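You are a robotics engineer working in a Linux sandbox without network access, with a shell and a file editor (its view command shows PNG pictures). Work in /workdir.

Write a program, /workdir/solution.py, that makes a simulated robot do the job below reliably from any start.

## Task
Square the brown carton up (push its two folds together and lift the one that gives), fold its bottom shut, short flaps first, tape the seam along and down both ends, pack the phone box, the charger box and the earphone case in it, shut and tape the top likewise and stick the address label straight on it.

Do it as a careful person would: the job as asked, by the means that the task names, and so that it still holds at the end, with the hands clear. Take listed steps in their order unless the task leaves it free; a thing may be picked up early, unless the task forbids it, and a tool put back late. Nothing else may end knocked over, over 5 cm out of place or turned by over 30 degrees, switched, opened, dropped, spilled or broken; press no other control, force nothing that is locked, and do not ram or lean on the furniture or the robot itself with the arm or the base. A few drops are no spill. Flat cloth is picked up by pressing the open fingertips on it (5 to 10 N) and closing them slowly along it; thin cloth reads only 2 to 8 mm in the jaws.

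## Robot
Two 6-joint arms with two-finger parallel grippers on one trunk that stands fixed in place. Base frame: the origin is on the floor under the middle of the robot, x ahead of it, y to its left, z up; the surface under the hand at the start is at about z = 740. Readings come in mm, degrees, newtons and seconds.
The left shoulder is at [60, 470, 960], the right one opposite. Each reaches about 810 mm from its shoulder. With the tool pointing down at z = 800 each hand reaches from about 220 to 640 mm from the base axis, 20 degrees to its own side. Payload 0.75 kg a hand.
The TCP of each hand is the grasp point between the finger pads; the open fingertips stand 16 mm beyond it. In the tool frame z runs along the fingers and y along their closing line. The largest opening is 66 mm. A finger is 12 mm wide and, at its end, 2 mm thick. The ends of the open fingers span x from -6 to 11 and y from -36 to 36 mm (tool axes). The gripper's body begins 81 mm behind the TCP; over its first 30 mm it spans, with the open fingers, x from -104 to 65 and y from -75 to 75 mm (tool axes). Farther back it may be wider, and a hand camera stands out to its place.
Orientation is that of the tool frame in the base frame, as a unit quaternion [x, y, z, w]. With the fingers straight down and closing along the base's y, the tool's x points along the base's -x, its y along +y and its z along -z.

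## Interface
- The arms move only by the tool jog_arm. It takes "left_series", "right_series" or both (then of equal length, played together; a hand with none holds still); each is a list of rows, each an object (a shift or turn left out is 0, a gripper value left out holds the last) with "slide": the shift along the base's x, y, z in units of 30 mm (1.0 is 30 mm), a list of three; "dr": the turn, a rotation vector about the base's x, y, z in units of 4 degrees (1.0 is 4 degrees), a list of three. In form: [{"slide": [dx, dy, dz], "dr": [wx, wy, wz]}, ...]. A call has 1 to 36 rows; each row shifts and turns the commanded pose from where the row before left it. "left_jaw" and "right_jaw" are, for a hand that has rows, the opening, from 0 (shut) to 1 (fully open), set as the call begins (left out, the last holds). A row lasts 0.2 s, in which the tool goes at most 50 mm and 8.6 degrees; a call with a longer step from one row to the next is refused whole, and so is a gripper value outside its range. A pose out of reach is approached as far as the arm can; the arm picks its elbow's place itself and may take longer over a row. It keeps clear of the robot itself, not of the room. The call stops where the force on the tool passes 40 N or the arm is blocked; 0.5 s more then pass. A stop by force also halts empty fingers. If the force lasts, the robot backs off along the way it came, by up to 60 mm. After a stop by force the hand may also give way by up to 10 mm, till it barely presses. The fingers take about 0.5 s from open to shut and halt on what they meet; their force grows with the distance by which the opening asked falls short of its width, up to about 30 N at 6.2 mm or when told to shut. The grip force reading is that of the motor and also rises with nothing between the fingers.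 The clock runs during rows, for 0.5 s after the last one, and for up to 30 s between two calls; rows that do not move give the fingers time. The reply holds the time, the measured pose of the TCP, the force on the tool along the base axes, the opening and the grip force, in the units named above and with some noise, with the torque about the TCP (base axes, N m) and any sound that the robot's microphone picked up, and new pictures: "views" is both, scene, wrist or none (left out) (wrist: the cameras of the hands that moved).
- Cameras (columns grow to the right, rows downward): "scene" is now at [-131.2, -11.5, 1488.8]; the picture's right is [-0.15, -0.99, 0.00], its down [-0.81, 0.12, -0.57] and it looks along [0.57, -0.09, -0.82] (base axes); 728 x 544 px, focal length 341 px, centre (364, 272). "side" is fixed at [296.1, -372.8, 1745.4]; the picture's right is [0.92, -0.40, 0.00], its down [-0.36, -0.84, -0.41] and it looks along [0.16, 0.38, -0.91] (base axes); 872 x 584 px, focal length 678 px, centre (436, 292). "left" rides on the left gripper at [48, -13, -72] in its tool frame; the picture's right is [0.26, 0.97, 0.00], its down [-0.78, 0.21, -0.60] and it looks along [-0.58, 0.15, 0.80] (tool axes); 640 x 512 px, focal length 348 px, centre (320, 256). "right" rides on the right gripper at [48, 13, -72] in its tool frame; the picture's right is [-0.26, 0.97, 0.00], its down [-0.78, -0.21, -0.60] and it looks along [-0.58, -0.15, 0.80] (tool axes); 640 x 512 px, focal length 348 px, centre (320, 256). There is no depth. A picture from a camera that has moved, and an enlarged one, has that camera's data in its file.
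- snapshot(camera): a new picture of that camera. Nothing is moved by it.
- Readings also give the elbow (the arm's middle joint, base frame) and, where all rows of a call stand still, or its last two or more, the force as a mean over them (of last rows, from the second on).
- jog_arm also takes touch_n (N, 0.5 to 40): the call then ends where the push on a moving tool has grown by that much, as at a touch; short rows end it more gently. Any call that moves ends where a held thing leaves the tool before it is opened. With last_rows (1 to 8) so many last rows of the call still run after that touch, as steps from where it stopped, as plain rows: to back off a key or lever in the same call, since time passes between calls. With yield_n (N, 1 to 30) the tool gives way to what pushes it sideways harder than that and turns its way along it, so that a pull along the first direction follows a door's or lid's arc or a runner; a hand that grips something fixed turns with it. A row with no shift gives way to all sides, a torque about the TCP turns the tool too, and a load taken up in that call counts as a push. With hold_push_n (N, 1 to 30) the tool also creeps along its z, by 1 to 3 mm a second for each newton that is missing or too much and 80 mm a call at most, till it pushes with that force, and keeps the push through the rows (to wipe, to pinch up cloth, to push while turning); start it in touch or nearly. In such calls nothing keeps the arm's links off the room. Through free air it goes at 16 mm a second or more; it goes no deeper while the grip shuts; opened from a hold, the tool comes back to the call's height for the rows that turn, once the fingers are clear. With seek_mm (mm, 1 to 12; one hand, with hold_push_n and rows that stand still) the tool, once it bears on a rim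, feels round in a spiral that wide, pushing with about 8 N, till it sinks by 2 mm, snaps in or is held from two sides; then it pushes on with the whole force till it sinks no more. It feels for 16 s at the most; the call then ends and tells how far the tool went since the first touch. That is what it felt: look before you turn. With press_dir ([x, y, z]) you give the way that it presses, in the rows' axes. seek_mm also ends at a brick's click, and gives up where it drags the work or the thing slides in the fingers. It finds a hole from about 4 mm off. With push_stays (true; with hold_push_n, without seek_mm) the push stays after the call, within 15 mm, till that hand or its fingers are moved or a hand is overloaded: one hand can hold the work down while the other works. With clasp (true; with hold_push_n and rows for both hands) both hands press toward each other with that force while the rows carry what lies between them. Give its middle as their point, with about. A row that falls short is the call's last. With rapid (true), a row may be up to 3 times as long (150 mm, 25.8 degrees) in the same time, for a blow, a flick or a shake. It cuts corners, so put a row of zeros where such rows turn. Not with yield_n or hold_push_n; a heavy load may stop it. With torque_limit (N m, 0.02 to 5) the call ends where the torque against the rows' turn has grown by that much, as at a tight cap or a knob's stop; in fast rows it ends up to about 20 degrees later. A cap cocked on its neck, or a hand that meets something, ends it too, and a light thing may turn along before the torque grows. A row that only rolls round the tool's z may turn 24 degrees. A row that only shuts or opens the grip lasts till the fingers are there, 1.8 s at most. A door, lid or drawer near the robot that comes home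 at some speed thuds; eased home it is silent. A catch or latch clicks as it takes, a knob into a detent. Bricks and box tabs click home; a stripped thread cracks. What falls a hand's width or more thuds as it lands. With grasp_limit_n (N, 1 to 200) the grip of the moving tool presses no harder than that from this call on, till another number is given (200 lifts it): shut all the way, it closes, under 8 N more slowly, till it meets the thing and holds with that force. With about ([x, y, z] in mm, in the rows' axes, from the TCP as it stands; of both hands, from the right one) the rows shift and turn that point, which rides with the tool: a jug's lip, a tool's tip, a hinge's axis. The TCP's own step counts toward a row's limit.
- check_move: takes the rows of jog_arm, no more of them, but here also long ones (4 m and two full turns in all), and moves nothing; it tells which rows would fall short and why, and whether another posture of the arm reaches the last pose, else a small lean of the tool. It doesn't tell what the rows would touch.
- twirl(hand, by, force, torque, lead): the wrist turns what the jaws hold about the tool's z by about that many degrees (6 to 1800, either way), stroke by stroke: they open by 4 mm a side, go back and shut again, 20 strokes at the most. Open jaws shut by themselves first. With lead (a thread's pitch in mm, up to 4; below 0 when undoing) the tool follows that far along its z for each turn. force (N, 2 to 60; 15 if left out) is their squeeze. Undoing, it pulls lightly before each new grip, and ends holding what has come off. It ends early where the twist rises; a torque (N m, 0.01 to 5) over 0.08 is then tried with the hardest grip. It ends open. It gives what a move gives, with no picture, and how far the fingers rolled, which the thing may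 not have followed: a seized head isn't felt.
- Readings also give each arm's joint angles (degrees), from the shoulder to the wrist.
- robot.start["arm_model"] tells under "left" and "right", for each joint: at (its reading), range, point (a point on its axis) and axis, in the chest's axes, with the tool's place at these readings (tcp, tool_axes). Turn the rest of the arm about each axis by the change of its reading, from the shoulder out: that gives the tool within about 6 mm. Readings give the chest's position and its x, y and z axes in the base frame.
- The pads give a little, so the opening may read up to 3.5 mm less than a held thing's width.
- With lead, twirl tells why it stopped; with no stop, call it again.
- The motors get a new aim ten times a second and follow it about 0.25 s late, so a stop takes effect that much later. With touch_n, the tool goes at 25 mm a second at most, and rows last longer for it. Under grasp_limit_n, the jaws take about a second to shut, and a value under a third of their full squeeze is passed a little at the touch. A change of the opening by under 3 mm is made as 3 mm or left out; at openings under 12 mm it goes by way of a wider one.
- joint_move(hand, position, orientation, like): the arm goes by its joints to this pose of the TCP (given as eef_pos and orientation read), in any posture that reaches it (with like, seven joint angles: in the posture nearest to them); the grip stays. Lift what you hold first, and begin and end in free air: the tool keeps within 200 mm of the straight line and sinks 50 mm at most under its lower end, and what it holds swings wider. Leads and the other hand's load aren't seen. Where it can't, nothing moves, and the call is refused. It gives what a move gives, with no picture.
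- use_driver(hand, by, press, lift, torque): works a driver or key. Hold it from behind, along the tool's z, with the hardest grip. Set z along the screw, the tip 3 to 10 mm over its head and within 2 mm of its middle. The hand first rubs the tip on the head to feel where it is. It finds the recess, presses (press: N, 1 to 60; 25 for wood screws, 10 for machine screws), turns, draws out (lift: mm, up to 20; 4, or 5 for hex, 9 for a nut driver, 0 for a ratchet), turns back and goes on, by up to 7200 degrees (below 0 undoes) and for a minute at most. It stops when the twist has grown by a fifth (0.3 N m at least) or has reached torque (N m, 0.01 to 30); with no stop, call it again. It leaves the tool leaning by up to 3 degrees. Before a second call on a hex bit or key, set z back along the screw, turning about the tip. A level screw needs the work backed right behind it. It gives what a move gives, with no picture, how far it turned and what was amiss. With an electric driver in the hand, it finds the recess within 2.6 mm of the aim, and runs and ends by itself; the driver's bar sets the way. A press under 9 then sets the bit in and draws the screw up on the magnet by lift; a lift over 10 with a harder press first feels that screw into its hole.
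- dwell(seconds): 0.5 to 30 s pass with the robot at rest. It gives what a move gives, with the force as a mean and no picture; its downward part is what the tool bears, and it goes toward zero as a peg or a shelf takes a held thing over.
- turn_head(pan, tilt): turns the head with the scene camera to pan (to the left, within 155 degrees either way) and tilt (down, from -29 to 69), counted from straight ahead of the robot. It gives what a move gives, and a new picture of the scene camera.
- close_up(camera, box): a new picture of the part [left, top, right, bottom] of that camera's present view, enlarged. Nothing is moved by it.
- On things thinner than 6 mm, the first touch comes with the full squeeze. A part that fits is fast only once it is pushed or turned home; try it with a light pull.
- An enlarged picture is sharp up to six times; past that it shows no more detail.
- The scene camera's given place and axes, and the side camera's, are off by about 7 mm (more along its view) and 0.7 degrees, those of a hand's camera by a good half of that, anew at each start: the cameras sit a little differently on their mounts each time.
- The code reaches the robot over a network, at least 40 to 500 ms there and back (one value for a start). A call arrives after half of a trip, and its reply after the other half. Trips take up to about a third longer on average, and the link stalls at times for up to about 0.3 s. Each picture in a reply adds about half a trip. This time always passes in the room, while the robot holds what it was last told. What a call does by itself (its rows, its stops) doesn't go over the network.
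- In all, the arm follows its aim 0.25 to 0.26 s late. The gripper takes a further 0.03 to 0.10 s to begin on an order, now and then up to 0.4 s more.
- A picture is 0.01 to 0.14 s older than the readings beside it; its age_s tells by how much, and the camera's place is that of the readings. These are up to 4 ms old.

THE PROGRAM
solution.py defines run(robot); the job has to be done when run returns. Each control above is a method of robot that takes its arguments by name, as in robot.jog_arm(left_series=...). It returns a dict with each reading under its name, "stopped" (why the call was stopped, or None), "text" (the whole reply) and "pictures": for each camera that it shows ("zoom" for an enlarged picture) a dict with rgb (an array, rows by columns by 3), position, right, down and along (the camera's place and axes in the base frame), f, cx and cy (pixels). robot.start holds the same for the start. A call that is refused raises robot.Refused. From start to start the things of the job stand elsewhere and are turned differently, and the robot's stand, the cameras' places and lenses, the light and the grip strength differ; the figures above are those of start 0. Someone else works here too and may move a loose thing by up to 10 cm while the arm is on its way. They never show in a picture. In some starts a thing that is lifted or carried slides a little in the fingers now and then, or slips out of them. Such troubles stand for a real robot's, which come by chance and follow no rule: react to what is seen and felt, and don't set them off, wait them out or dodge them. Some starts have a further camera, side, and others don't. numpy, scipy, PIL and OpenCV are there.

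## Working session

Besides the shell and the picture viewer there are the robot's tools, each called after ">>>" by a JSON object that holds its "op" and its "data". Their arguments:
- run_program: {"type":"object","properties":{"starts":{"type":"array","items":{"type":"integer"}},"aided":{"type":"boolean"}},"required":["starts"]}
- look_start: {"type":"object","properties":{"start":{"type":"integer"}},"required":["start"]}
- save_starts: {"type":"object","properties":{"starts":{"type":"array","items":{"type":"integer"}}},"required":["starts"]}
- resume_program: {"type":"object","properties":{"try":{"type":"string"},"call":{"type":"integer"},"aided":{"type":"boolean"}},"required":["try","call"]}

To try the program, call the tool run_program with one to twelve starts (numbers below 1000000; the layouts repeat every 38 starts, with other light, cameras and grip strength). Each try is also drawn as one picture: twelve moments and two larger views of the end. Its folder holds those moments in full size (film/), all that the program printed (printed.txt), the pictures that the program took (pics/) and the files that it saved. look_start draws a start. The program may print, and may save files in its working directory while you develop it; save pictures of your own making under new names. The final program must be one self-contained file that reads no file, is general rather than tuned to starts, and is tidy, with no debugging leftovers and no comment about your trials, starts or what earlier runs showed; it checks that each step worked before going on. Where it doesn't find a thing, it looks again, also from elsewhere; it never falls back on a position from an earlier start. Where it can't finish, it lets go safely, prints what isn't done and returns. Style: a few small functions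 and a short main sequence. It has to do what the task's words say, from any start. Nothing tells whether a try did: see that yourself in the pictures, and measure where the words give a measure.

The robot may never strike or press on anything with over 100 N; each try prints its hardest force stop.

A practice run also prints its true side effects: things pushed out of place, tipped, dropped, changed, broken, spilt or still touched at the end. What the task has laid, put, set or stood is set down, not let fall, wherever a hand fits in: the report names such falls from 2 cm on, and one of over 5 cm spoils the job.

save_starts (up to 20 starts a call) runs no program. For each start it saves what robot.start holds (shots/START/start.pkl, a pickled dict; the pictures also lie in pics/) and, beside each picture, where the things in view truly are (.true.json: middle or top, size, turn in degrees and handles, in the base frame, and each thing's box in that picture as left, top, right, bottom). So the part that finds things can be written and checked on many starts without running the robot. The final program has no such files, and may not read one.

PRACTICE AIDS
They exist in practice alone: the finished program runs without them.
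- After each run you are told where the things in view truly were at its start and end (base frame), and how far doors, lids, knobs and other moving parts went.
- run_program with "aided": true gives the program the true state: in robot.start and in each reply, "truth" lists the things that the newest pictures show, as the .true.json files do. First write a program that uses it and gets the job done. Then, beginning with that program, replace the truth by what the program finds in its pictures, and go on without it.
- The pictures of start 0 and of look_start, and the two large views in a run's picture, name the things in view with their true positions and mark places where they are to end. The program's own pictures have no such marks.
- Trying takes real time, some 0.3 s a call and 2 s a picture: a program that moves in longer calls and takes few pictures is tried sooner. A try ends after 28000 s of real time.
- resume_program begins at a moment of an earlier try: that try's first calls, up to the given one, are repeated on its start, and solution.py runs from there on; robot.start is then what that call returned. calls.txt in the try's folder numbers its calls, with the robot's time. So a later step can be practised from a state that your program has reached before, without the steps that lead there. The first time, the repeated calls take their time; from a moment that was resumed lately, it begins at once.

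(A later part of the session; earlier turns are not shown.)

View /workdir/tmp/a.png

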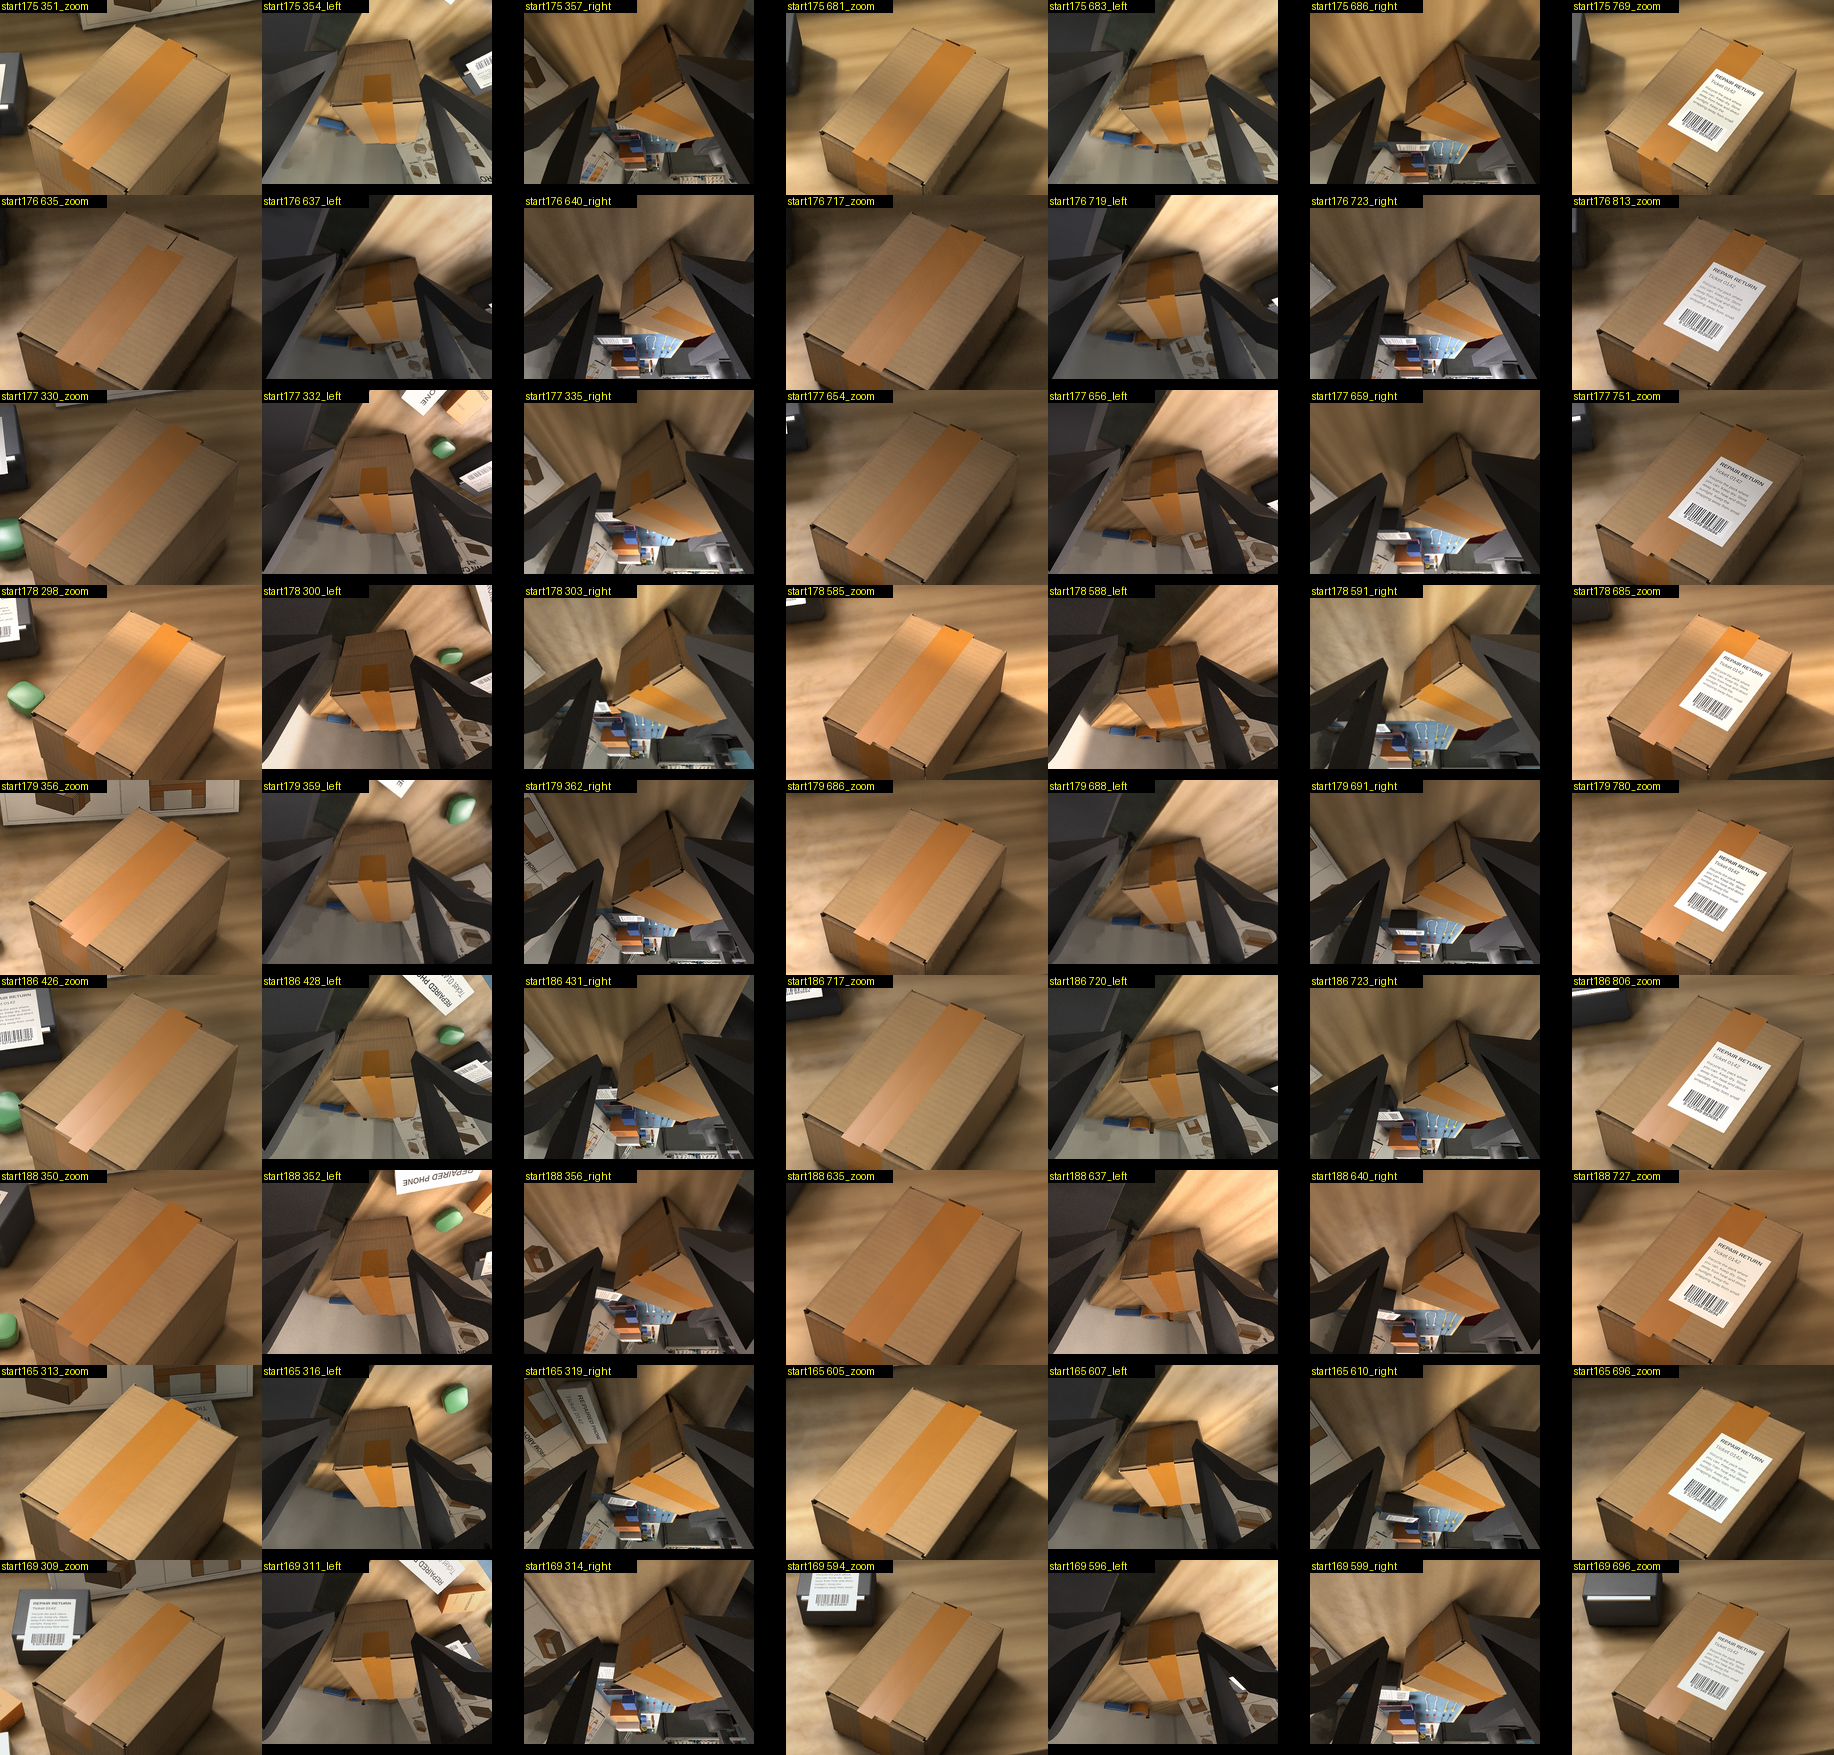

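>>> {"op": "run_program", "data": {"starts": [198,209,211,213,225,190,193,196,204,212,218,227]}}

```text
start 198: the program ran to its end; ended at 1579 s after 712 calls; force stops 0; side effects: none; picture: runs/151_start198/film.png
truly, at the start (base frame, mm): brown carton middle [512.0, -218.0, 742.0], turned -83.0 degrees; phone box middle [405.0, -26.0, 757.0], turned -9.0 degrees; brown carton inside top [470.0, -223.0, 818.0], turned -83.0 degrees; charger box middle [395.0, 119.0, 757.0], turned 35.0 degrees; earphone case middle [499.0, 131.0, 752.0], turned 18.0 degrees; address label middle [558.0, 1.0, 815.0], turned -78.0 degrees; brown carton back bottom flap middle [443.0, -377.0, 751.0], turned to 0.0 degrees (shut 90.0, open 0.0); brown carton front bottom flap middle [426.0, -228.0, 742.0], turned to 0.0 degrees (shut 90.0, open 0.0); brown carton left bottom flap middle [426.0, -193.0, 748.0], turned to 0.0 degrees (shut 90.0, open 0.0); brown carton back wall middle [529.0, -367.0, 751.0], turned to 178.0 degrees (shut 90.0, open 0.0); brown carton left wall middle [507.0, -183.0, 748.0], turned to 2.0 degrees (shut 90.0, open 0.0); label feeder middle [583.0, 6.0, 777.0], turned -78.0 degrees; brown carton back top flap middle [615.0, -357.0, 751.0], turned to 0.0 degrees (shut 90.0, open 0.0); brown carton front top flap middle [597.0, -208.0, 742.0], turned to 0.0 degrees (shut 90.0, open 0.0); yellow test lead middle [375.0, 286.0, 743.0]; brown carton left top flap middle [589.0, -173.0, 748.0], turned to 0.0 degrees (shut 90.0, open 0.0)
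truly, at the end (base frame, mm): brown carton middle [322.0, -162.0, 790.0], turned 137.0 degrees; phone box middle [422.0, -92.0, 764.0], turned -46.0 degrees; brown carton inside top [374.0, -106.0, 748.0], turned 137.0 degrees; charger box middle [360.0, -145.0, 763.0], turned 46.0 degrees; earphone case middle [389.0, -78.0, 793.0], turned 47.0 degrees; address label middle [348.0, -111.0, 840.0], turned -133.0 degrees; yellow banana plug middle [353.0, 433.0, 746.0], turned 0.0 degrees; yellow banana plug middle [397.0, 433.0, 746.0], turned 0.0 degrees; white usb plug middle [458.0, 431.0, 744.0], turned 0.0 degrees; blue tape gun middle [501.0, -577.0, 769.0], turned -1.0 degrees; white usb plug middle [502.0, 431.0, 744.0], turned 0.0 degrees; yellow test lead middle [375.0, 286.0, 743.0]
truly, parts that move: brown carton back bottom flap turns from 90 (shut) to 0 (open) degrees: 0 at the start, -22.7 to 90.5 on the way, 90 at the end; brown carton front bottom flap turns from 90 (shut) to 0 (open) degrees: 0 at the start, -0.2 to 90.4 on the way, 90 at the end; brown carton left bottom flap turns from 90 (shut) to 0 (open) degrees: 0 at the start, -0.1 to 151.4 on the way, 89.7 at the end; brown carton back wall turns from 90 (shut) to 0 (open) degrees: 178 at the start, 45 to 178 on the way, 92.6 at the end; brown carton left wall turns from 90 (shut) to 0 (open) degrees: 2 at the start, 2 to 135 on the way, 87.4 at the end; brown carton back top flap turns from 90 (shut) to 0 (open) degrees: 0 at the start, -59.2 to 90.5 on the way, 90.3 at the end; brown carton front top flap turns from 90 (shut) to 0 (open) degrees: 0 at the start, -61.4 to 90.4 on the way, 90.3 at the end; brown carton left top flap turns from 90 (shut) to 0 (open) degrees: 0 at the start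, -0.4 to 132.9 on the way, 90 at the end
The carton is packed, taped and labelled.

start 209: the program ran to its end; ended at 1488 s after 663 calls; force stops 0; side effects: none; picture: runs/151_start209/film.png
truly, at the start (base frame, mm): brown carton middle [470.0, -66.0, 742.0], turned -89.0 degrees; phone box middle [420.0, 130.0, 757.0], turned -88.0 degrees; brown carton inside top [428.0, -67.0, 818.0], turned -89.0 degrees; charger box middle [480.0, 246.0, 757.0], turned 89.0 degrees; earphone case middle [592.0, 250.0, 752.0], turned 88.0 degrees; address label middle [685.0, 130.0, 815.0], turned -90.0 degrees; brown carton front bottom flap middle [383.0, -68.0, 742.0], turned to 0.0 degrees (shut 90.0, open 0.0); brown carton back bottom flap middle [387.0, -218.0, 751.0], turned to 0.0 degrees (shut 90.0, open 0.0); brown carton left bottom flap middle [387.0, -33.0, 748.0], turned to 0.0 degrees (shut 90.0, open 0.0); brown carton back wall middle [473.0, -216.0, 751.0], turned to 178.0 degrees (shut 90.0, open 0.0); brown carton left wall middle [469.0, -31.0, 748.0], turned to 2.0 degrees (shut 90.0, open 0.0); brown carton front top flap middle [556.0, -64.0, 742.0], turned to 0.0 degrees (shut 90.0, open 0.0); brown carton left top flap middle [551.0, -29.0, 748.0], turned to 0.0 degrees (shut 90.0, open 0.0); brown carton back top flap middle [559.0, -214.0, 751.0], turned to 0.0 degrees (shut 90.0, open 0.0); yellow test lead middle [425.0, 386.0, 743.0]; white test lead middle [530.0, 389.0, 742.0]
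truly, at the end (base frame, mm): brown carton middle [348.0, -155.0, 790.0], turned 138.0 degrees; phone box middle [446.0, -87.0, 764.0], turned -48.0 degrees; brown carton inside top [399.0, -98.0, 748.0], turned 138.0 degrees; charger box middle [382.0, -133.0, 763.0], turned 47.0 degrees; earphone case middle [417.0, -70.0, 793.0], turned 47.0 degrees; address label middle [377.0, -113.0, 840.0], turned -131.0 degrees; yellow banana plug middle [403.0, 533.0, 746.0], turned 0.0 degrees; yellow banana plug middle [447.0, 533.0, 746.0], turned 0.0 degrees; yellow test lead middle [425.0, 386.0, 743.0]; white usb plug middle [508.0, 531.0, 744.0], turned 0.0 degrees; blue tape gun middle [572.0, -498.0, 769.0], turned 7.0 degrees; white usb plug middle [552.0, 531.0, 744.0], turned 0.0 degrees; white test lead middle [530.0, 389.0, 742.0]
truly, parts that move: brown carton front bottom flap turns from 90 (shut) to 0 (open) degrees: 0 at the start, -6.7 to 90.4 on the way, 90 at the end; brown carton back bottom flap turns from 90 (shut) to 0 (open) degrees: 0 at the start, -20.4 to 90.5 on the way, 90 at the end; brown carton left bottom flap turns from 90 (shut) to 0 (open) degrees: 0 at the start, 0 to 150.3 on the way, 89.7 at the end; brown carton back wall turns from 90 (shut) to 0 (open) degrees: 178 at the start, 45 to 178 on the way, 92.6 at the end; brown carton left wall turns from 90 (shut) to 0 (open) degrees: 2 at the start, 2 to 135 on the way, 87.4 at the end; brown carton front top flap turns from 90 (shut) to 0 (open) degrees: 0 at the start, -60.1 to 90.4 on the way, 90.2 at the end; brown carton left top flap turns from 90 (shut) to 0 (open) degrees: 0 at the start, -1.2 to 133 on the way, 90 at the end; brown carton back top flap turns from 90 (shut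) to 0 (open) degrees: 0 at the start, -59.3 to 90.5 on the way, 90.3 at the end
The carton is packed, taped and labelled.

start 211: the program ran to its end; ended at 1739 s after 723 calls; force stops 0; side effects: none; picture: runs/151_start211/film.png
truly, at the start (base frame, mm): brown carton middle [423.0, -97.0, 742.0], turned -73.0 degrees; phone box middle [320.0, 119.0, 757.0], turned -92.0 degrees; brown carton inside top [383.0, -109.0, 818.0], turned -73.0 degrees; charger box middle [418.0, 133.0, 757.0], turned -36.0 degrees; earphone case middle [635.0, -77.0, 752.0], turned 155.0 degrees; address label middle [608.0, 164.0, 815.0], turned -89.0 degrees; brown carton front bottom flap middle [341.0, -123.0, 742.0], turned to 0.0 degrees (shut 90.0, open 0.0); brown carton left bottom flap middle [334.0, -88.0, 748.0], turned to 0.0 degrees (shut 90.0, open 0.0); brown carton back bottom flap middle [385.0, -266.0, 751.0], turned to 0.0 degrees (shut 90.0, open 0.0); brown carton left wall middle [413.0, -63.0, 748.0], turned to 2.0 degrees (shut 90.0, open 0.0); brown carton back wall middle [467.0, -240.0, 751.0], turned to 178.0 degrees (shut 90.0, open 0.0); brown carton left top flap middle [491.0, -39.0, 748.0], turned to 0.0 degrees (shut 90.0, open 0.0); brown carton front top flap middle [506.0, -71.0, 742.0], turned to 0.0 degrees (shut 90.0, open 0.0); brown carton back top flap middle [550.0, -215.0, 751.0], turned to 0.0 degrees (shut 90.0, open 0.0); yellow test lead middle [325.0, 386.0, 743.0]; white test lead middle [430.0, 389.0, 742.0]
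truly, at the end (base frame, mm): brown carton middle [322.0, -160.0, 790.0], turned 139.0 degrees; phone box middle [419.0, -91.0, 764.0], turned -41.0 degrees; charger box middle [357.0, -142.0, 763.0], turned 48.0 degrees; earphone case middle [390.0, -82.0, 793.0], turned 49.0 degrees; address label middle [349.0, -117.0, 840.0], turned -132.0 degrees; yellow banana plug middle [303.0, 533.0, 746.0], turned 0.0 degrees; yellow banana plug middle [347.0, 533.0, 746.0], turned 0.0 degrees; white usb plug middle [408.0, 531.0, 744.0], turned 0.0 degrees; yellow test lead middle [325.0, 386.0, 743.0]; white usb plug middle [452.0, 531.0, 744.0], turned 0.0 degrees; white test lead middle [430.0, 389.0, 742.0]; blue tape gun middle [512.0, -449.0, 769.0], turned 2.0 degrees
truly, parts that move: brown carton front bottom flap turns from 90 (shut) to 0 (open) degrees: 0 at the start, -6.7 to 90.4 on the way, 90 at the end; brown carton left bottom flap turns from 90 (shut) to 0 (open) degrees: 0 at the start, -0.4 to 150.9 on the way, 89.7 at the end; brown carton back bottom flap turns from 90 (shut) to 0 (open) degrees: 0 at the start, -19.7 to 90.5 on the way, 90 at the end; brown carton left wall turns from 90 (shut) to 0 (open) degrees: 2 at the start, 2 to 135 on the way, 87.5 at the end; brown carton back wall turns from 90 (shut) to 0 (open) degrees: 178 at the start, 45 to 178 on the way, 92.5 at the end; brown carton left top flap turns from 90 (shut) to 0 (open) degrees: 0 at the start, -0.9 to 132.9 on the way, 90 at the end; brown carton front top flap turns from 90 (shut) to 0 (open) degrees: 0 at the start, -60.7 to 90.4 on the way, 90.3 at the end; brown carton back top flap turns from 90 (shut) to 0 (open) degrees: 0 at the start, -56.9 to 90.5 on the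 way, 90.2 at the end
The carton is packed, taped and labelled.

start 213: the program ran to its end; ended at 1659 s after 676 calls; force stops 0; side effects: none; picture: runs/151_start213/film.png
truly, at the start (base frame, mm): brown carton middle [445.0, -123.0, 742.0], turned -102.0 degrees; phone box middle [318.0, 188.0, 757.0], turned -82.0 degrees; brown carton inside top [403.0, -115.0, 818.0], turned -102.0 degrees; charger box middle [427.0, 219.0, 757.0], turned -160.0 degrees; earphone case middle [611.0, 219.0, 752.0], turned -71.0 degrees; address label middle [522.0, 107.0, 815.0], turned -100.0 degrees; brown carton left bottom flap middle [371.0, -72.0, 748.0], turned to 0.0 degrees (shut 90.0, open 0.0); brown carton front bottom flap middle [360.0, -106.0, 742.0], turned to 0.0 degrees (shut 90.0, open 0.0); yellow test lead middle [325.0, 386.0, 743.0]; label feeder middle [547.0, 102.0, 777.0], turned -100.0 degrees; white test lead middle [430.0, 389.0, 742.0]; brown carton back bottom flap middle [329.0, -252.0, 751.0], turned to 0.0 degrees (shut 90.0, open 0.0); brown carton left wall middle [452.0, -89.0, 748.0], turned to 2.0 degrees (shut 90.0, open 0.0); brown carton back wall middle [413.0, -270.0, 751.0], turned to 178.0 degrees (shut 90.0, open 0.0); brown carton left top flap middle [533.0, -106.0, 748.0], turned to 0.0 degrees (shut 90.0, open 0.0); brown carton front top flap middle [529.0, -141.0, 742.0], turned to 0.0 degrees (shut 90.0, open 0.0)
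truly, at the end (base frame, mm): brown carton middle [318.0, -171.0, 790.0], turned 136.0 degrees; phone box middle [419.0, -107.0, 764.0], turned -45.0 degrees; brown carton inside top [371.0, -116.0, 748.0], turned 136.0 degrees; charger box middle [355.0, -156.0, 763.0], turned -134.0 degrees; earphone case middle [388.0, -90.0, 793.0], turned -43.0 degrees; address label middle [351.0, -126.0, 840.0], turned -134.0 degrees; yellow banana plug middle [303.0, 533.0, 746.0], turned 0.0 degrees; yellow banana plug middle [347.0, 533.0, 746.0], turned 0.0 degrees; white usb plug middle [408.0, 531.0, 744.0], turned 0.0 degrees; yellow test lead middle [325.0, 386.0, 743.0]; blue tape gun middle [427.0, -478.0, 769.0], turned 0.0 degrees; white usb plug middle [452.0, 531.0, 744.0], turned 0.0 degrees; white test lead middle [430.0, 389.0, 742.0]; bench meter middle [600.0, 650.0, 790.0], turned -90.0 degrees
truly, parts that move: brown carton left bottom flap turns from 90 (shut) to 0 (open) degrees: 0 at the start, -0.7 to 150.6 on the way, 89.7 at the end; brown carton front bottom flap turns from 90 (shut) to 0 (open) degrees: 0 at the start, -7.5 to 90.4 on the way, 90 at the end; brown carton back bottom flap turns from 90 (shut) to 0 (open) degrees: 0 at the start, -20.8 to 90.4 on the way, 90 at the end; brown carton left wall turns from 90 (shut) to 0 (open) degrees: 2 at the start, 2 to 135 on the way, 87.6 at the end; brown carton back wall turns from 90 (shut) to 0 (open) degrees: 178 at the start, 45 to 178 on the way, 92.4 at the end; brown carton left top flap turns from 90 (shut) to 0 (open) degrees: 0 at the start, -2.2 to 133.1 on the way, 90 at the end; brown carton front top flap turns from 90 (shut) to 0 (open) degrees: 0 at the start, -62.6 to 90.4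 on the way, 90.3 at the end; brown carton back top flap turns from 90 (shut) to 0 (open) degrees: 0 at the start, -58.8 to 90.5 on the way, 90.3 at the end
The carton is packed, taped and labelled.

start 225: the program ran to its end; ended at 1615 s after 734 calls; force stops 0; side effects: none; picture: runs/151_start225/film.png
truly, at the start (base frame, mm): brown carton middle [509.0, -182.0, 742.0], turned -70.0 degrees; phone box middle [354.0, 110.0, 757.0], turned -106.0 degrees; brown carton inside top [469.0, -196.0, 818.0], turned -70.0 degrees; charger box middle [555.0, 18.0, 757.0], turned -12.0 degrees; earphone case middle [452.0, -16.0, 752.0], turned -83.0 degrees; address label middle [653.0, 78.0, 815.0], turned -72.0 degrees; brown carton left bottom flap middle [419.0, -177.0, 748.0], turned to 0.0 degrees (shut 90.0, open 0.0); brown carton front bottom flap middle [428.0, -212.0, 742.0], turned to 0.0 degrees (shut 90.0, open 0.0); brown carton left wall middle [497.0, -149.0, 748.0], turned to 2.0 degrees (shut 90.0, open 0.0); brown carton back bottom flap middle [479.0, -352.0, 751.0], turned to 0.0 degrees (shut 90.0, open 0.0); brown carton left top flap middle [574.0, -121.0, 748.0], turned to 0.0 degrees (shut 90.0, open 0.0); brown carton back wall middle [560.0, -323.0, 751.0], turned to 178.0 degrees (shut 90.0, open 0.0); brown carton front top flap middle [590.0, -152.0, 742.0], turned to 0.0 degrees (shut 90.0, open 0.0); brown carton back top flap middle [641.0, -293.0, 751.0], turned to 0.0 degrees (shut 90.0, open 0.0); yellow test lead middle [375.0, 336.0, 743.0]
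truly, at the end (base frame, mm): brown carton middle [320.0, -163.0, 790.0], turned 138.0 degrees; phone box middle [414.0, -90.0, 764.0], turned 133.0 degrees; brown carton inside top [371.0, -106.0, 748.0], turned 138.0 degrees; charger box middle [354.0, -142.0, 763.0], turned 46.0 degrees; earphone case middle [392.0, -84.0, 793.0], turned 48.0 degrees; address label middle [349.0, -121.0, 840.0], turned -132.0 degrees; yellow banana plug middle [353.0, 483.0, 746.0], turned 0.0 degrees; yellow banana plug middle [397.0, 483.0, 746.0], turned 0.0 degrees; white usb plug middle [458.0, 481.0, 744.0], turned 0.0 degrees; yellow test lead middle [375.0, 336.0, 743.0]; white usb plug middle [502.0, 481.0, 744.0], turned 0.0 degrees; white test lead middle [480.0, 339.0, 742.0]; blue tape gun middle [551.0, -557.0, 769.0], turned -3.0 degrees
truly, parts that move: brown carton left bottom flap turns from 90 (shut) to 0 (open) degrees: 0 at the start, 0 to 151.2 on the way, 89.7 at the end; brown carton front bottom flap turns from 90 (shut) to 0 (open) degrees: 0 at the start, -6.7 to 90.4 on the way, 90 at the end; brown carton left wall turns from 90 (shut) to 0 (open) degrees: 2 at the start, 2 to 134.5 on the way, 87.4 at the end; brown carton back bottom flap turns from 90 (shut) to 0 (open) degrees: 0 at the start, -17.7 to 90.5 on the way, 90 at the end; brown carton left top flap turns from 90 (shut) to 0 (open) degrees: 0 at the start, 0 to 133 on the way, 89.9 at the end; brown carton back wall turns from 90 (shut) to 0 (open) degrees: 178 at the start, 45.5 to 178 on the way, 92.6 at the end; brown carton front top flap turns from 90 (shut) to 0 (open) degrees: 0 at the start, -60.1 to 90.4 on the way, 90.3 at the end; brown carton back top flap turns from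 90 (shut) to 0 (open) degrees: 0 at the start, -60 to 90.5 on the way, 90.2 at the end
The carton is packed, taped and labelled.

start 190: the program ran to its end; ended at 1535 s after 728 calls; force stops 0; side effects: none; picture: runs/151_start190/film.png
truly, at the start (base frame, mm): phone box middle [328.0, 123.0, 757.0], turned -90.0 degrees; brown carton inside top [450.0, -99.0, 818.0], turned -128.0 degrees; charger box middle [413.0, 190.0, 757.0], turned -1.0 degrees; earphone case middle [442.0, 81.0, 752.0], turned -47.0 degrees; address label middle [587.0, 176.0, 815.0], turned -54.0 degrees; brown carton back bottom flap middle [323.0, -190.0, 751.0], turned to 0.0 degrees (shut 90.0, open 0.0); brown carton front bottom flap middle [415.0, -72.0, 742.0], turned to 0.0 degrees (shut 90.0, open 0.0); brown carton left bottom flap middle [440.0, -47.0, 748.0], turned to 0.0 degrees (shut 90.0, open 0.0); brown carton back wall middle [391.0, -243.0, 751.0], turned to 178.0 degrees (shut 90.0, open 0.0); brown carton left wall middle [505.0, -98.0, 748.0], turned to 2.0 degrees (shut 90.0, open 0.0); label feeder middle [608.0, 192.0, 777.0], turned -54.0 degrees; brown carton back top flap middle [459.0, -296.0, 751.0], turned to 0.0 degrees (shut 90.0, open 0.0); yellow test lead middle [325.0, 386.0, 743.0]; white test lead middle [430.0, 389.0, 742.0]; brown carton front top flap middle [551.0, -178.0, 742.0], turned to 0.0 degrees (shut 90.0, open 0.0); brown carton left top flap middle [570.0, -148.0, 748.0], turned to 0.0 degrees (shut 90.0, open 0.0)
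truly, at the end (base frame, mm): brown carton middle [323.0, -155.0, 790.0], turned 139.0 degrees; phone box middle [421.0, -83.0, 764.0], turned -44.0 degrees; charger box middle [360.0, -136.0, 763.0], turned 48.0 degrees; earphone case middle [391.0, -78.0, 793.0], turned 140.0 degrees; address label middle [345.0, -118.0, 840.0], turned -131.0 degrees; yellow banana plug middle [303.0, 533.0, 746.0], turned 0.0 degrees; yellow banana plug middle [347.0, 533.0, 746.0], turned 0.0 degrees; yellow test lead middle [325.0, 386.0, 743.0]; white usb plug middle [408.0, 531.0, 744.0], turned 0.0 degrees; white usb plug middle [452.0, 531.0, 744.0], turned 0.0 degrees; white test lead middle [430.0, 389.0, 742.0]; blue tape gun middle [548.0, -449.0, 769.0], turned 17.0 degrees
truly, parts that move: brown carton back bottom flap turns from 90 (shut) to 0 (open) degrees: 0 at the start, -19.4 to 90.5 on the way, 90 at the end; brown carton front bottom flap turns from 90 (shut) to 0 (open) degrees: 0 at the start, -6.2 to 90.4 on the way, 90 at the end; brown carton left bottom flap turns from 90 (shut) to 0 (open) degrees: 0 at the start, 0 to 151.7 on the way, 89.7 at the end; brown carton back wall turns from 90 (shut) to 0 (open) degrees: 178 at the start, 45 to 178 on the way, 92.6 at the end; brown carton left wall turns from 90 (shut) to 0 (open) degrees: 2 at the start, 2 to 135 on the way, 87.4 at the end; brown carton back top flap turns from 90 (shut) to 0 (open) degrees: 0 at the start, -58.3 to 90.5 on the way, 90.2 at the end; brown carton front top flap turns from 90 (shut) to 0 (open) degrees: 0 at the start, -60.4 to 90.4 on the way, 90.2 at the end; brown carton left top flap turns from 90 (shut) to 0 (open) degrees: 0 at the start, 0 to 126.3 on the way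, 89.9 at the end
The carton is packed, taped and labelled.

start 193: the program ran to its end; ended at 1829 s after 868 calls; force stops 0; side effects: none; picture: runs/151_start193/film.png
truly, at the start (base frame, mm): brown carton middle [414.0, -165.0, 742.0], turned -112.0 degrees; phone box middle [313.0, 61.0, 757.0], turned -97.0 degrees; brown carton inside top [375.0, -149.0, 818.0], turned -112.0 degrees; charger box middle [404.0, 64.0, 757.0], turned 92.0 degrees; earphone case middle [502.0, 84.0, 752.0], turned 42.0 degrees; address label middle [591.0, 87.0, 815.0], turned -91.0 degrees; brown carton left bottom flap middle [351.0, -101.0, 748.0], turned to 0.0 degrees (shut 90.0, open 0.0); brown carton front bottom flap middle [334.0, -132.0, 742.0], turned to 0.0 degrees (shut 90.0, open 0.0); brown carton left wall middle [427.0, -133.0, 748.0], turned to 2.0 degrees (shut 90.0, open 0.0); brown carton back bottom flap middle [277.0, -271.0, 751.0], turned to 0.0 degrees (shut 90.0, open 0.0); brown carton back wall middle [356.0, -304.0, 751.0], turned to 178.0 degrees (shut 90.0, open 0.0); yellow test lead middle [325.0, 336.0, 743.0]; label feeder middle [617.0, 86.0, 777.0], turned -91.0 degrees; brown carton left top flap middle [503.0, -164.0, 748.0], turned to 0.0 degrees (shut 90.0, open 0.0); brown carton front top flap middle [493.0, -198.0, 742.0], turned to 0.0 degrees (shut 90.0, open 0.0); white test lead middle [430.0, 339.0, 742.0]
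truly, at the end (base frame, mm): brown carton middle [314.0, -156.0, 790.0], turned 139.0 degrees; phone box middle [410.0, -86.0, 764.0], turned -45.0 degrees; brown carton inside top [365.0, -98.0, 748.0], turned 139.0 degrees; charger box middle [349.0, -136.0, 763.0], turned 49.0 degrees; earphone case middle [380.0, -75.0, 793.0], turned 48.0 degrees; address label middle [338.0, -116.0, 840.0], turned -132.0 degrees; yellow banana plug middle [303.0, 483.0, 746.0], turned 0.0 degrees; yellow banana plug middle [347.0, 483.0, 746.0], turned 0.0 degrees; white usb plug middle [408.0, 481.0, 744.0], turned 0.0 degrees; white usb plug middle [452.0, 481.0, 744.0], turned 0.0 degrees; yellow test lead middle [325.0, 336.0, 743.0]; white test lead middle [430.0, 339.0, 742.0]; blue tape gun middle [538.0, -560.0, 769.0], turned 1.0 degrees; bench meter middle [600.0, 600.0, 790.0], turned -90.0 degrees
truly, parts that move: brown carton left bottom flap turns from 90 (shut) to 0 (open) degrees: 0 at the start, 0 to 140.8 on the way, 89.7 at the end; brown carton front bottom flap turns from 90 (shut) to 0 (open) degrees: 0 at the start, -7.7 to 90.5 on the way, 90 at the end; brown carton left wall turns from 90 (shut) to 0 (open) degrees: 2 at the start, 2 to 135 on the way, 88.3 at the end; brown carton back bottom flap turns from 90 (shut) to 0 (open) degrees: 0 at the start, -23.2 to 90.6 on the way, 90 at the end; brown carton back wall turns from 90 (shut) to 0 (open) degrees: 178 at the start, 45 to 178 on the way, 91.7 at the end; brown carton left top flap turns from 90 (shut) to 0 (open) degrees: 0 at the start, -0.3 to 132.9 on the way, 90 at the end; brown carton front top flap turns from 90 (shut) to 0 (open) degrees: 0 at the start, -59.1 to 90.5 on the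 way, 90.3 at the end; brown carton back top flap turns from 90 (shut) to 0 (open) degrees: 0 at the start, -56.2 to 90.6 on the way, 90.3 at the end
The carton is packed, taped and labelled.

start 196: the program ran to its end; ended at 1928 s after 747 calls; force stops 0; side effects: none; picture: runs/151_start196/film.png
truly, at the start (base frame, mm): brown carton middle [329.0, -131.0, 742.0], turned -74.0 degrees; phone box middle [396.0, 95.0, 757.0], turned 29.0 degrees; brown carton inside top [288.0, -143.0, 818.0], turned -74.0 degrees; charger box middle [507.0, -89.0, 757.0], turned 143.0 degrees; earphone case middle [361.0, 210.0, 752.0], turned -65.0 degrees; address label middle [585.0, 89.0, 815.0], turned -86.0 degrees; brown carton left wall middle [319.0, -98.0, 748.0], turned to 2.0 degrees (shut 90.0, open 0.0); brown carton left bottom flap middle [240.0, -120.0, 748.0], turned to 0.0 degrees (shut 90.0, open 0.0); brown carton front bottom flap middle [246.0, -155.0, 742.0], turned to 0.0 degrees (shut 90.0, open 0.0); brown carton left top flap middle [399.0, -75.0, 748.0], turned to 0.0 degrees (shut 90.0, open 0.0); brown carton front top flap middle [412.0, -108.0, 742.0], turned to 0.0 degrees (shut 90.0, open 0.0); brown carton back wall middle [369.0, -276.0, 751.0], turned to 178.0 degrees (shut 90.0, open 0.0); brown carton back bottom flap middle [286.0, -299.0, 751.0], turned to 0.0 degrees (shut 90.0, open 0.0); brown carton back top flap middle [452.0, -252.0, 751.0], turned to 0.0 degrees (shut 90.0, open 0.0); yellow test lead middle [275.0, 386.0, 743.0]; white test lead middle [380.0, 389.0, 742.0]
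truly, at the end (base frame, mm): brown carton middle [310.0, -159.0, 790.0], turned 137.0 degrees; phone box middle [408.0, -90.0, 764.0], turned 135.0 degrees; brown carton inside top [362.0, -102.0, 748.0], turned 137.0 degrees; charger box middle [344.0, -137.0, 763.0], turned 46.0 degrees; earphone case middle [382.0, -77.0, 793.0], turned -132.0 degrees; address label middle [336.0, -116.0, 840.0], turned -133.0 degrees; yellow banana plug middle [297.0, 533.0, 746.0], turned 0.0 degrees; yellow banana plug middle [253.0, 533.0, 746.0], turned 0.0 degrees; white usb plug middle [358.0, 531.0, 744.0], turned 0.0 degrees; white usb plug middle [402.0, 531.0, 744.0], turned 0.0 degrees; yellow test lead middle [275.0, 386.0, 743.0]; blue tape gun middle [436.0, -438.0, 769.0], turned 11.0 degrees; white test lead middle [380.0, 389.0, 742.0]; bench meter middle [550.0, 650.0, 790.0], turned -90.0 degrees
truly, parts that move: brown carton left wall turns from 90 (shut) to 0 (open) degrees: 2 at the start, 2 to 135 on the way, 87.6 at the end; brown carton left bottom flap turns from 90 (shut) to 0 (open) degrees: 0 at the start, 0 to 150.6 on the way, 89.7 at the end; brown carton front bottom flap turns from 90 (shut) to 0 (open) degrees: 0 at the start, -5.6 to 90.4 on the way, 90 at the end; brown carton left top flap turns from 90 (shut) to 0 (open) degrees: 0 at the start, -0.5 to 133 on the way, 90 at the end; brown carton front top flap turns from 90 (shut) to 0 (open) degrees: 0 at the start, -60.7 to 90.4 on the way, 90.3 at the end; brown carton back wall turns from 90 (shut) to 0 (open) degrees: 178 at the start, 45 to 178 on the way, 92.4 at the end; brown carton back bottom flap turns from 90 (shut) to 0 (open) degrees: 0 at the start, -20.4 to 90.4 on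 the way, 90 at the end; brown carton back top flap turns from 90 (shut) to 0 (open) degrees: 0 at the start, -58.7 to 90.5 on the way, 90.3 at the end
The carton is packed, taped and labelled.

start 204: the program ran to its end; ended at 1893 s after 714 calls; force stops 0; side effects: none; picture: runs/151_start204/film.png
truly, at the start (base frame, mm): brown carton middle [373.0, -136.0, 742.0], turned -83.0 degrees; phone box middle [355.0, 123.0, 757.0], turned 60.0 degrees; brown carton inside top [331.0, -142.0, 818.0], turned -83.0 degrees; charger box middle [478.0, 107.0, 757.0], turned 65.0 degrees; earphone case middle [563.0, -36.0, 752.0], turned 102.0 degrees; address label middle [610.0, 115.0, 815.0], turned -83.0 degrees; brown carton left wall middle [368.0, -102.0, 748.0], turned to 2.0 degrees (shut 90.0, open 0.0); brown carton back wall middle [392.0, -285.0, 751.0], turned to 178.0 degrees (shut 90.0, open 0.0); brown carton front bottom flap middle [287.0, -148.0, 742.0], turned to 0.0 degrees (shut 90.0, open 0.0); brown carton front top flap middle [458.0, -125.0, 742.0], turned to 0.0 degrees (shut 90.0, open 0.0); brown carton left bottom flap middle [287.0, -112.0, 748.0], turned to 0.0 degrees (shut 90.0, open 0.0); brown carton left top flap middle [450.0, -91.0, 748.0], turned to 0.0 degrees (shut 90.0, open 0.0); brown carton back bottom flap middle [307.0, -296.0, 751.0], turned to 0.0 degrees (shut 90.0, open 0.0); brown carton back top flap middle [478.0, -274.0, 751.0], turned to 0.0 degrees (shut 90.0, open 0.0); blue tape gun middle [569.0, -503.0, 769.0], turned -1.0 degrees; yellow test lead middle [375.0, 337.0, 743.0]
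truly, at the end (base frame, mm): brown carton middle [326.0, -159.0, 790.0], turned 139.0 degrees; phone box middle [424.0, -88.0, 764.0], turned 135.0 degrees; brown carton inside top [376.0, -102.0, 748.0], turned 139.0 degrees; charger box middle [365.0, -139.0, 763.0], turned 47.0 degrees; earphone case middle [391.0, -79.0, 793.0], turned -29.0 degrees; address label middle [610.0, 115.0, 815.0], turned -83.0 degrees; yellow banana plug middle [353.0, 484.0, 746.0], turned 0.0 degrees; yellow banana plug middle [397.0, 484.0, 746.0], turned 0.0 degrees; white usb plug middle [458.0, 482.0, 744.0], turned 0.0 degrees; yellow test lead middle [375.0, 337.0, 743.0]; white usb plug middle [502.0, 481.0, 744.0], turned 0.0 degrees; white test lead middle [480.0, 339.0, 742.0]
truly, parts that move: brown carton left wall turns from 90 (shut) to 0 (open) degrees: 2 at the start, 2 to 135 on the way, 88.3 at the end; brown carton back wall turns from 90 (shut) to 0 (open) degrees: 178 at the start, 45 to 178 on the way, 91.7 at the end; brown carton front bottom flap turns from 90 (shut) to 0 (open) degrees: 0 at the start, -6.4 to 90.5 on the way, 90 at the end; brown carton front top flap turns from 90 (shut) to 0 (open) degrees: 0 at the start, -60.6 to 90.5 on the way, 90.4 at the end; brown carton left bottom flap turns from 90 (shut) to 0 (open) degrees: 0 at the start, -1.3 to 150.7 on the way, 89.7 at the end; brown carton left top flap turns from 90 (shut) to 0 (open) degrees: 0 at the start, -2.2 to 133 on the way, 91.7 at the end; brown carton back bottom flap turns from 90 (shut) to 0 (open) degrees: 0 at the start, -21.2 to 90.5 on the way, 90 at the end; brown carton back top flap turns from 90 (shut) to 0 (open) degrees: 0 at the start, -59.2 to 90.5 on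 the way, 90.5 at the end
Trouble: something slipped out of a hand
Trouble: the tape gun cannot be laid back
Trouble: the tape gun cannot be laid back
Trouble: the tape gun cannot be laid back
Not done: shut and tape its top, stick the label on

start 212: the program ran to its end; ended at 1479 s after 682 calls; force stops 0; side effects: none; picture: runs/151_start212/film.png
truly, at the start (base frame, mm): brown carton middle [430.0, -195.0, 742.0], turned -90.0 degrees; phone box middle [374.0, 99.0, 757.0], turned -13.0 degrees; brown carton inside top [388.0, -195.0, 818.0], turned -90.0 degrees; charger box middle [511.0, 106.0, 757.0], turned 5.0 degrees; earphone case middle [399.0, -17.0, 752.0], turned 113.0 degrees; address label middle [585.0, 30.0, 815.0], turned -90.0 degrees; yellow test lead middle [325.0, 286.0, 743.0]; brown carton front bottom flap middle [344.0, -195.0, 742.0], turned to 0.0 degrees (shut 90.0, open 0.0); brown carton back bottom flap middle [344.0, -345.0, 751.0], turned to 0.0 degrees (shut 90.0, open 0.0); brown carton left bottom flap middle [348.0, -160.0, 748.0], turned to 0.0 degrees (shut 90.0, open 0.0); brown carton back wall middle [430.0, -345.0, 751.0], turned to 178.0 degrees (shut 90.0, open 0.0); brown carton left wall middle [430.0, -160.0, 748.0], turned to 2.0 degrees (shut 90.0, open 0.0); white test lead middle [430.0, 289.0, 742.0]; brown carton left top flap middle [512.0, -160.0, 748.0], turned to 0.0 degrees (shut 90.0, open 0.0); brown carton front top flap middle [516.0, -195.0, 742.0], turned to 0.0 degrees (shut 90.0, open 0.0); brown carton back top flap middle [516.0, -345.0, 751.0], turned to 0.0 degrees (shut 90.0, open 0.0)
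truly, at the end (base frame, mm): brown carton middle [316.0, -146.0, 790.0], turned 136.0 degrees; phone box middle [415.0, -78.0, 764.0], turned 133.0 degrees; brown carton inside top [369.0, -92.0, 748.0], turned 136.0 degrees; charger box middle [351.0, -127.0, 763.0], turned 45.0 degrees; earphone case middle [389.0, -69.0, 793.0], turned 134.0 degrees; address label middle [347.0, -107.0, 840.0], turned -134.0 degrees; yellow banana plug middle [303.0, 433.0, 746.0], turned 0.0 degrees; yellow banana plug middle [347.0, 433.0, 746.0], turned 0.0 degrees; white usb plug middle [408.0, 431.0, 744.0], turned 0.0 degrees; blue tape gun middle [472.0, -596.0, 769.0], turned 7.0 degrees; white usb plug middle [452.0, 431.0, 744.0], turned 0.0 degrees; yellow test lead middle [325.0, 286.0, 743.0]; bench meter middle [600.0, 550.0, 790.0], turned -90.0 degrees; white test lead middle [430.0, 289.0, 742.0]
truly, parts that move: brown carton front bottom flap turns from 90 (shut) to 0 (open) degrees: 0 at the start, -6.9 to 90.4 on the way, 90 at the end; brown carton back bottom flap turns from 90 (shut) to 0 (open) degrees: 0 at the start, -21 to 90.5 on the way, 90 at the end; brown carton left bottom flap turns from 90 (shut) to 0 (open) degrees: 0 at the start, 0 to 151.3 on the way, 89.7 at the end; brown carton back wall turns from 90 (shut) to 0 (open) degrees: 178 at the start, 45.2 to 178 on the way, 92.3 at the end; brown carton left wall turns from 90 (shut) to 0 (open) degrees: 2 at the start, 2 to 134.8 on the way, 87.7 at the end; brown carton left top flap turns from 90 (shut) to 0 (open) degrees: 0 at the start, -0.1 to 132.9 on the way, 90 at the end; brown carton front top flap turns from 90 (shut) to 0 (open) degrees: 0 at the start, -59.8 to 90.4 on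 the way, 90.3 at the end; brown carton back top flap turns from 90 (shut) to 0 (open) degrees: 0 at the start, -61.1 to 90.5 on the way, 90.3 at the end
The carton is packed, taped and labelled.

start 218: the program ran to its end; ended at 1481 s after 648 calls; force stops 0; side effects: none; picture: runs/151_start218/film.png
truly, at the start (base frame, mm): phone box middle [362.0, 214.0, 757.0], turned 176.0 degrees; brown carton inside top [312.0, -144.0, 818.0], turned -77.0 degrees; charger box middle [518.0, 89.0, 757.0], turned 166.0 degrees; earphone case middle [521.0, -24.0, 752.0], turned -119.0 degrees; address label middle [617.0, 109.0, 815.0], turned -72.0 degrees; brown carton left wall middle [345.0, -101.0, 748.0], turned to 2.0 degrees (shut 90.0, open 0.0); brown carton left bottom flap middle [265.0, -119.0, 748.0], turned to 0.0 degrees (shut 90.0, open 0.0); brown carton front bottom flap middle [269.0, -154.0, 742.0], turned to 0.0 degrees (shut 90.0, open 0.0); yellow test lead middle [325.0, 386.0, 743.0]; white test lead middle [430.0, 389.0, 742.0]; brown carton left top flap middle [426.0, -83.0, 748.0], turned to 0.0 degrees (shut 90.0, open 0.0); brown carton back wall middle [386.0, -281.0, 751.0], turned to 178.0 degrees (shut 90.0, open 0.0); brown carton front top flap middle [437.0, -116.0, 742.0], turned to 0.0 degrees (shut 90.0, open 0.0); brown carton back bottom flap middle [302.0, -300.0, 751.0], turned to 0.0 degrees (shut 90.0, open 0.0); label feeder middle [642.0, 117.0, 777.0], turned -72.0 degrees; brown carton back top flap middle [470.0, -262.0, 751.0], turned to 0.0 degrees (shut 90.0, open 0.0)
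truly, at the end (base frame, mm): brown carton middle [322.0, -161.0, 790.0], turned 137.0 degrees; phone box middle [421.0, -93.0, 764.0], turned 136.0 degrees; brown carton inside top [374.0, -104.0, 748.0], turned 137.0 degrees; charger box middle [355.0, -141.0, 763.0], turned -134.0 degrees; earphone case middle [395.0, -85.0, 793.0], turned 47.0 degrees; address label middle [350.0, -122.0, 840.0], turned -133.0 degrees; yellow banana plug middle [303.0, 533.0, 746.0], turned 0.0 degrees; yellow banana plug middle [347.0, 533.0, 746.0], turned 0.0 degrees; white usb plug middle [408.0, 531.0, 744.0], turned 0.0 degrees; yellow test lead middle [325.0, 386.0, 743.0]; white usb plug middle [452.0, 531.0, 744.0], turned 0.0 degrees; white test lead middle [430.0, 389.0, 742.0]; blue tape gun middle [503.0, -482.0, 769.0], turned 11.0 degrees
truly, parts that move: brown carton left wall turns from 90 (shut) to 0 (open) degrees: 2 at the start, 2 to 134.7 on the way, 87.4 at the end; brown carton left bottom flap turns from 90 (shut) to 0 (open) degrees: 0 at the start, -0.1 to 151.6 on the way, 89.7 at the end; brown carton front bottom flap turns from 90 (shut) to 0 (open) degrees: 0 at the start, -4.7 to 90.4 on the way, 90 at the end; brown carton left top flap turns from 90 (shut) to 0 (open) degrees: 0 at the start, -0.6 to 132.9 on the way, 90 at the end; brown carton back wall turns from 90 (shut) to 0 (open) degrees: 178 at the start, 45.3 to 178 on the way, 92.6 at the end; brown carton front top flap turns from 90 (shut) to 0 (open) degrees: 0 at the start, -60.5 to 90.4 on the way, 90.3 at the end; brown carton back bottom flap turns from 90 (shut) to 0 (open) degrees: 0 at the start, -18.1 to 90.5 on the way, 90 at the end; brown carton back top flap turns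 from 90 (shut) to 0 (open) degrees: 0 at the start, -58 to 90.5 on the way, 90.2 at the end
The carton is packed, taped and labelled.

start 227: the program ran to its end; ended at 1609 s after 655 calls; force stops 0; side effects: none; picture: runs/151_start227/film.png
truly, at the start (base frame, mm): phone box middle [378.0, 1.0, 757.0], turned -73.0 degrees; brown carton inside top [385.0, -287.0, 818.0], turned 7.0 degrees; charger box middle [358.0, 125.0, 757.0], turned -104.0 degrees; earphone case middle [489.0, 41.0, 752.0], turned -140.0 degrees; address label middle [620.0, 63.0, 815.0], turned -99.0 degrees; brown carton left wall middle [345.0, -250.0, 748.0], turned to 2.0 degrees (shut 90.0, open 0.0); brown carton left top flap middle [335.0, -168.0, 748.0], turned to 0.0 degrees (shut 90.0, open 0.0); brown carton left bottom flap middle [355.0, -332.0, 748.0], turned to 0.0 degrees (shut 90.0, open 0.0); brown carton front top flap middle [370.0, -160.0, 742.0], turned to 0.0 degrees (shut 90.0, open 0.0); brown carton front bottom flap middle [390.0, -331.0, 742.0], turned to 0.0 degrees (shut 90.0, open 0.0); brown carton back wall middle [529.0, -228.0, 751.0], turned to 178.0 degrees (shut 90.0, open 0.0); brown carton back top flap middle [519.0, -142.0, 751.0], turned to 0.0 degrees (shut 90.0, open 0.0); brown carton back bottom flap middle [539.0, -314.0, 751.0], turned to 0.0 degrees (shut 90.0, open 0.0); yellow test lead middle [325.0, 287.0, 743.0]; white test lead middle [430.0, 289.0, 742.0]; blue tape gun middle [429.0, -560.0, 769.0], turned 3.0 degrees
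truly, at the end (base frame, mm): brown carton middle [309.0, -151.0, 790.0], turned 134.0 degrees; phone box middle [414.0, -90.0, 764.0], turned -50.0 degrees; charger box middle [347.0, -135.0, 763.0], turned -138.0 degrees; earphone case middle [381.0, -71.0, 793.0], turned 44.0 degrees; address label middle [339.0, -108.0, 840.0], turned -136.0 degrees; yellow banana plug middle [303.0, 434.0, 746.0], turned 0.0 degrees; yellow banana plug middle [347.0, 434.0, 746.0], turned 0.0 degrees; blue tape gun middle [431.0, -555.0, 769.0], turned 5.0 degrees; white usb plug middle [408.0, 434.0, 744.0], turned 0.0 degrees; white usb plug middle [452.0, 432.0, 744.0], turned 0.0 degrees; yellow test lead middle [325.0, 287.0, 743.0]; bench meter middle [600.0, 550.0, 790.0], turned -90.0 degrees; white test lead middle [428.0, 291.0, 742.0]
truly, parts that move: brown carton left wall turns from 90 (shut) to 0 (open) degrees: 2 at the start, 2 to 135 on the way, 87.5 at the end; brown carton left top flap turns from 90 (shut) to 0 (open) degrees: 0 at the start, -2.3 to 133 on the way, 90 at the end; brown carton left bottom flap turns from 90 (shut) to 0 (open) degrees: 0 at the start, -0.4 to 151.4 on the way, 89.7 at the end; brown carton front top flap turns from 90 (shut) to 0 (open) degrees: 0 at the start, -61.4 to 90.4 on the way, 90.3 at the end; brown carton front bottom flap turns from 90 (shut) to 0 (open) degrees: 0 at the start, -5.9 to 90.4 on the way, 90 at the end; brown carton back wall turns from 90 (shut) to 0 (open) degrees: 178 at the start, 45 to 178 on the way, 92.5 at the end; brown carton back top flap turns from 90 (shut) to 0 (open) degrees: 0 at the start, -59.4 to 90.5 on the way, 90.3 at the end; brown carton back bottom flap turns from 90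 (shut) to 0 (open) degrees: 0 at the start, -31.9 to 90.5 on the way, 90 at the end
The carton is packed, taped and labelled.
```

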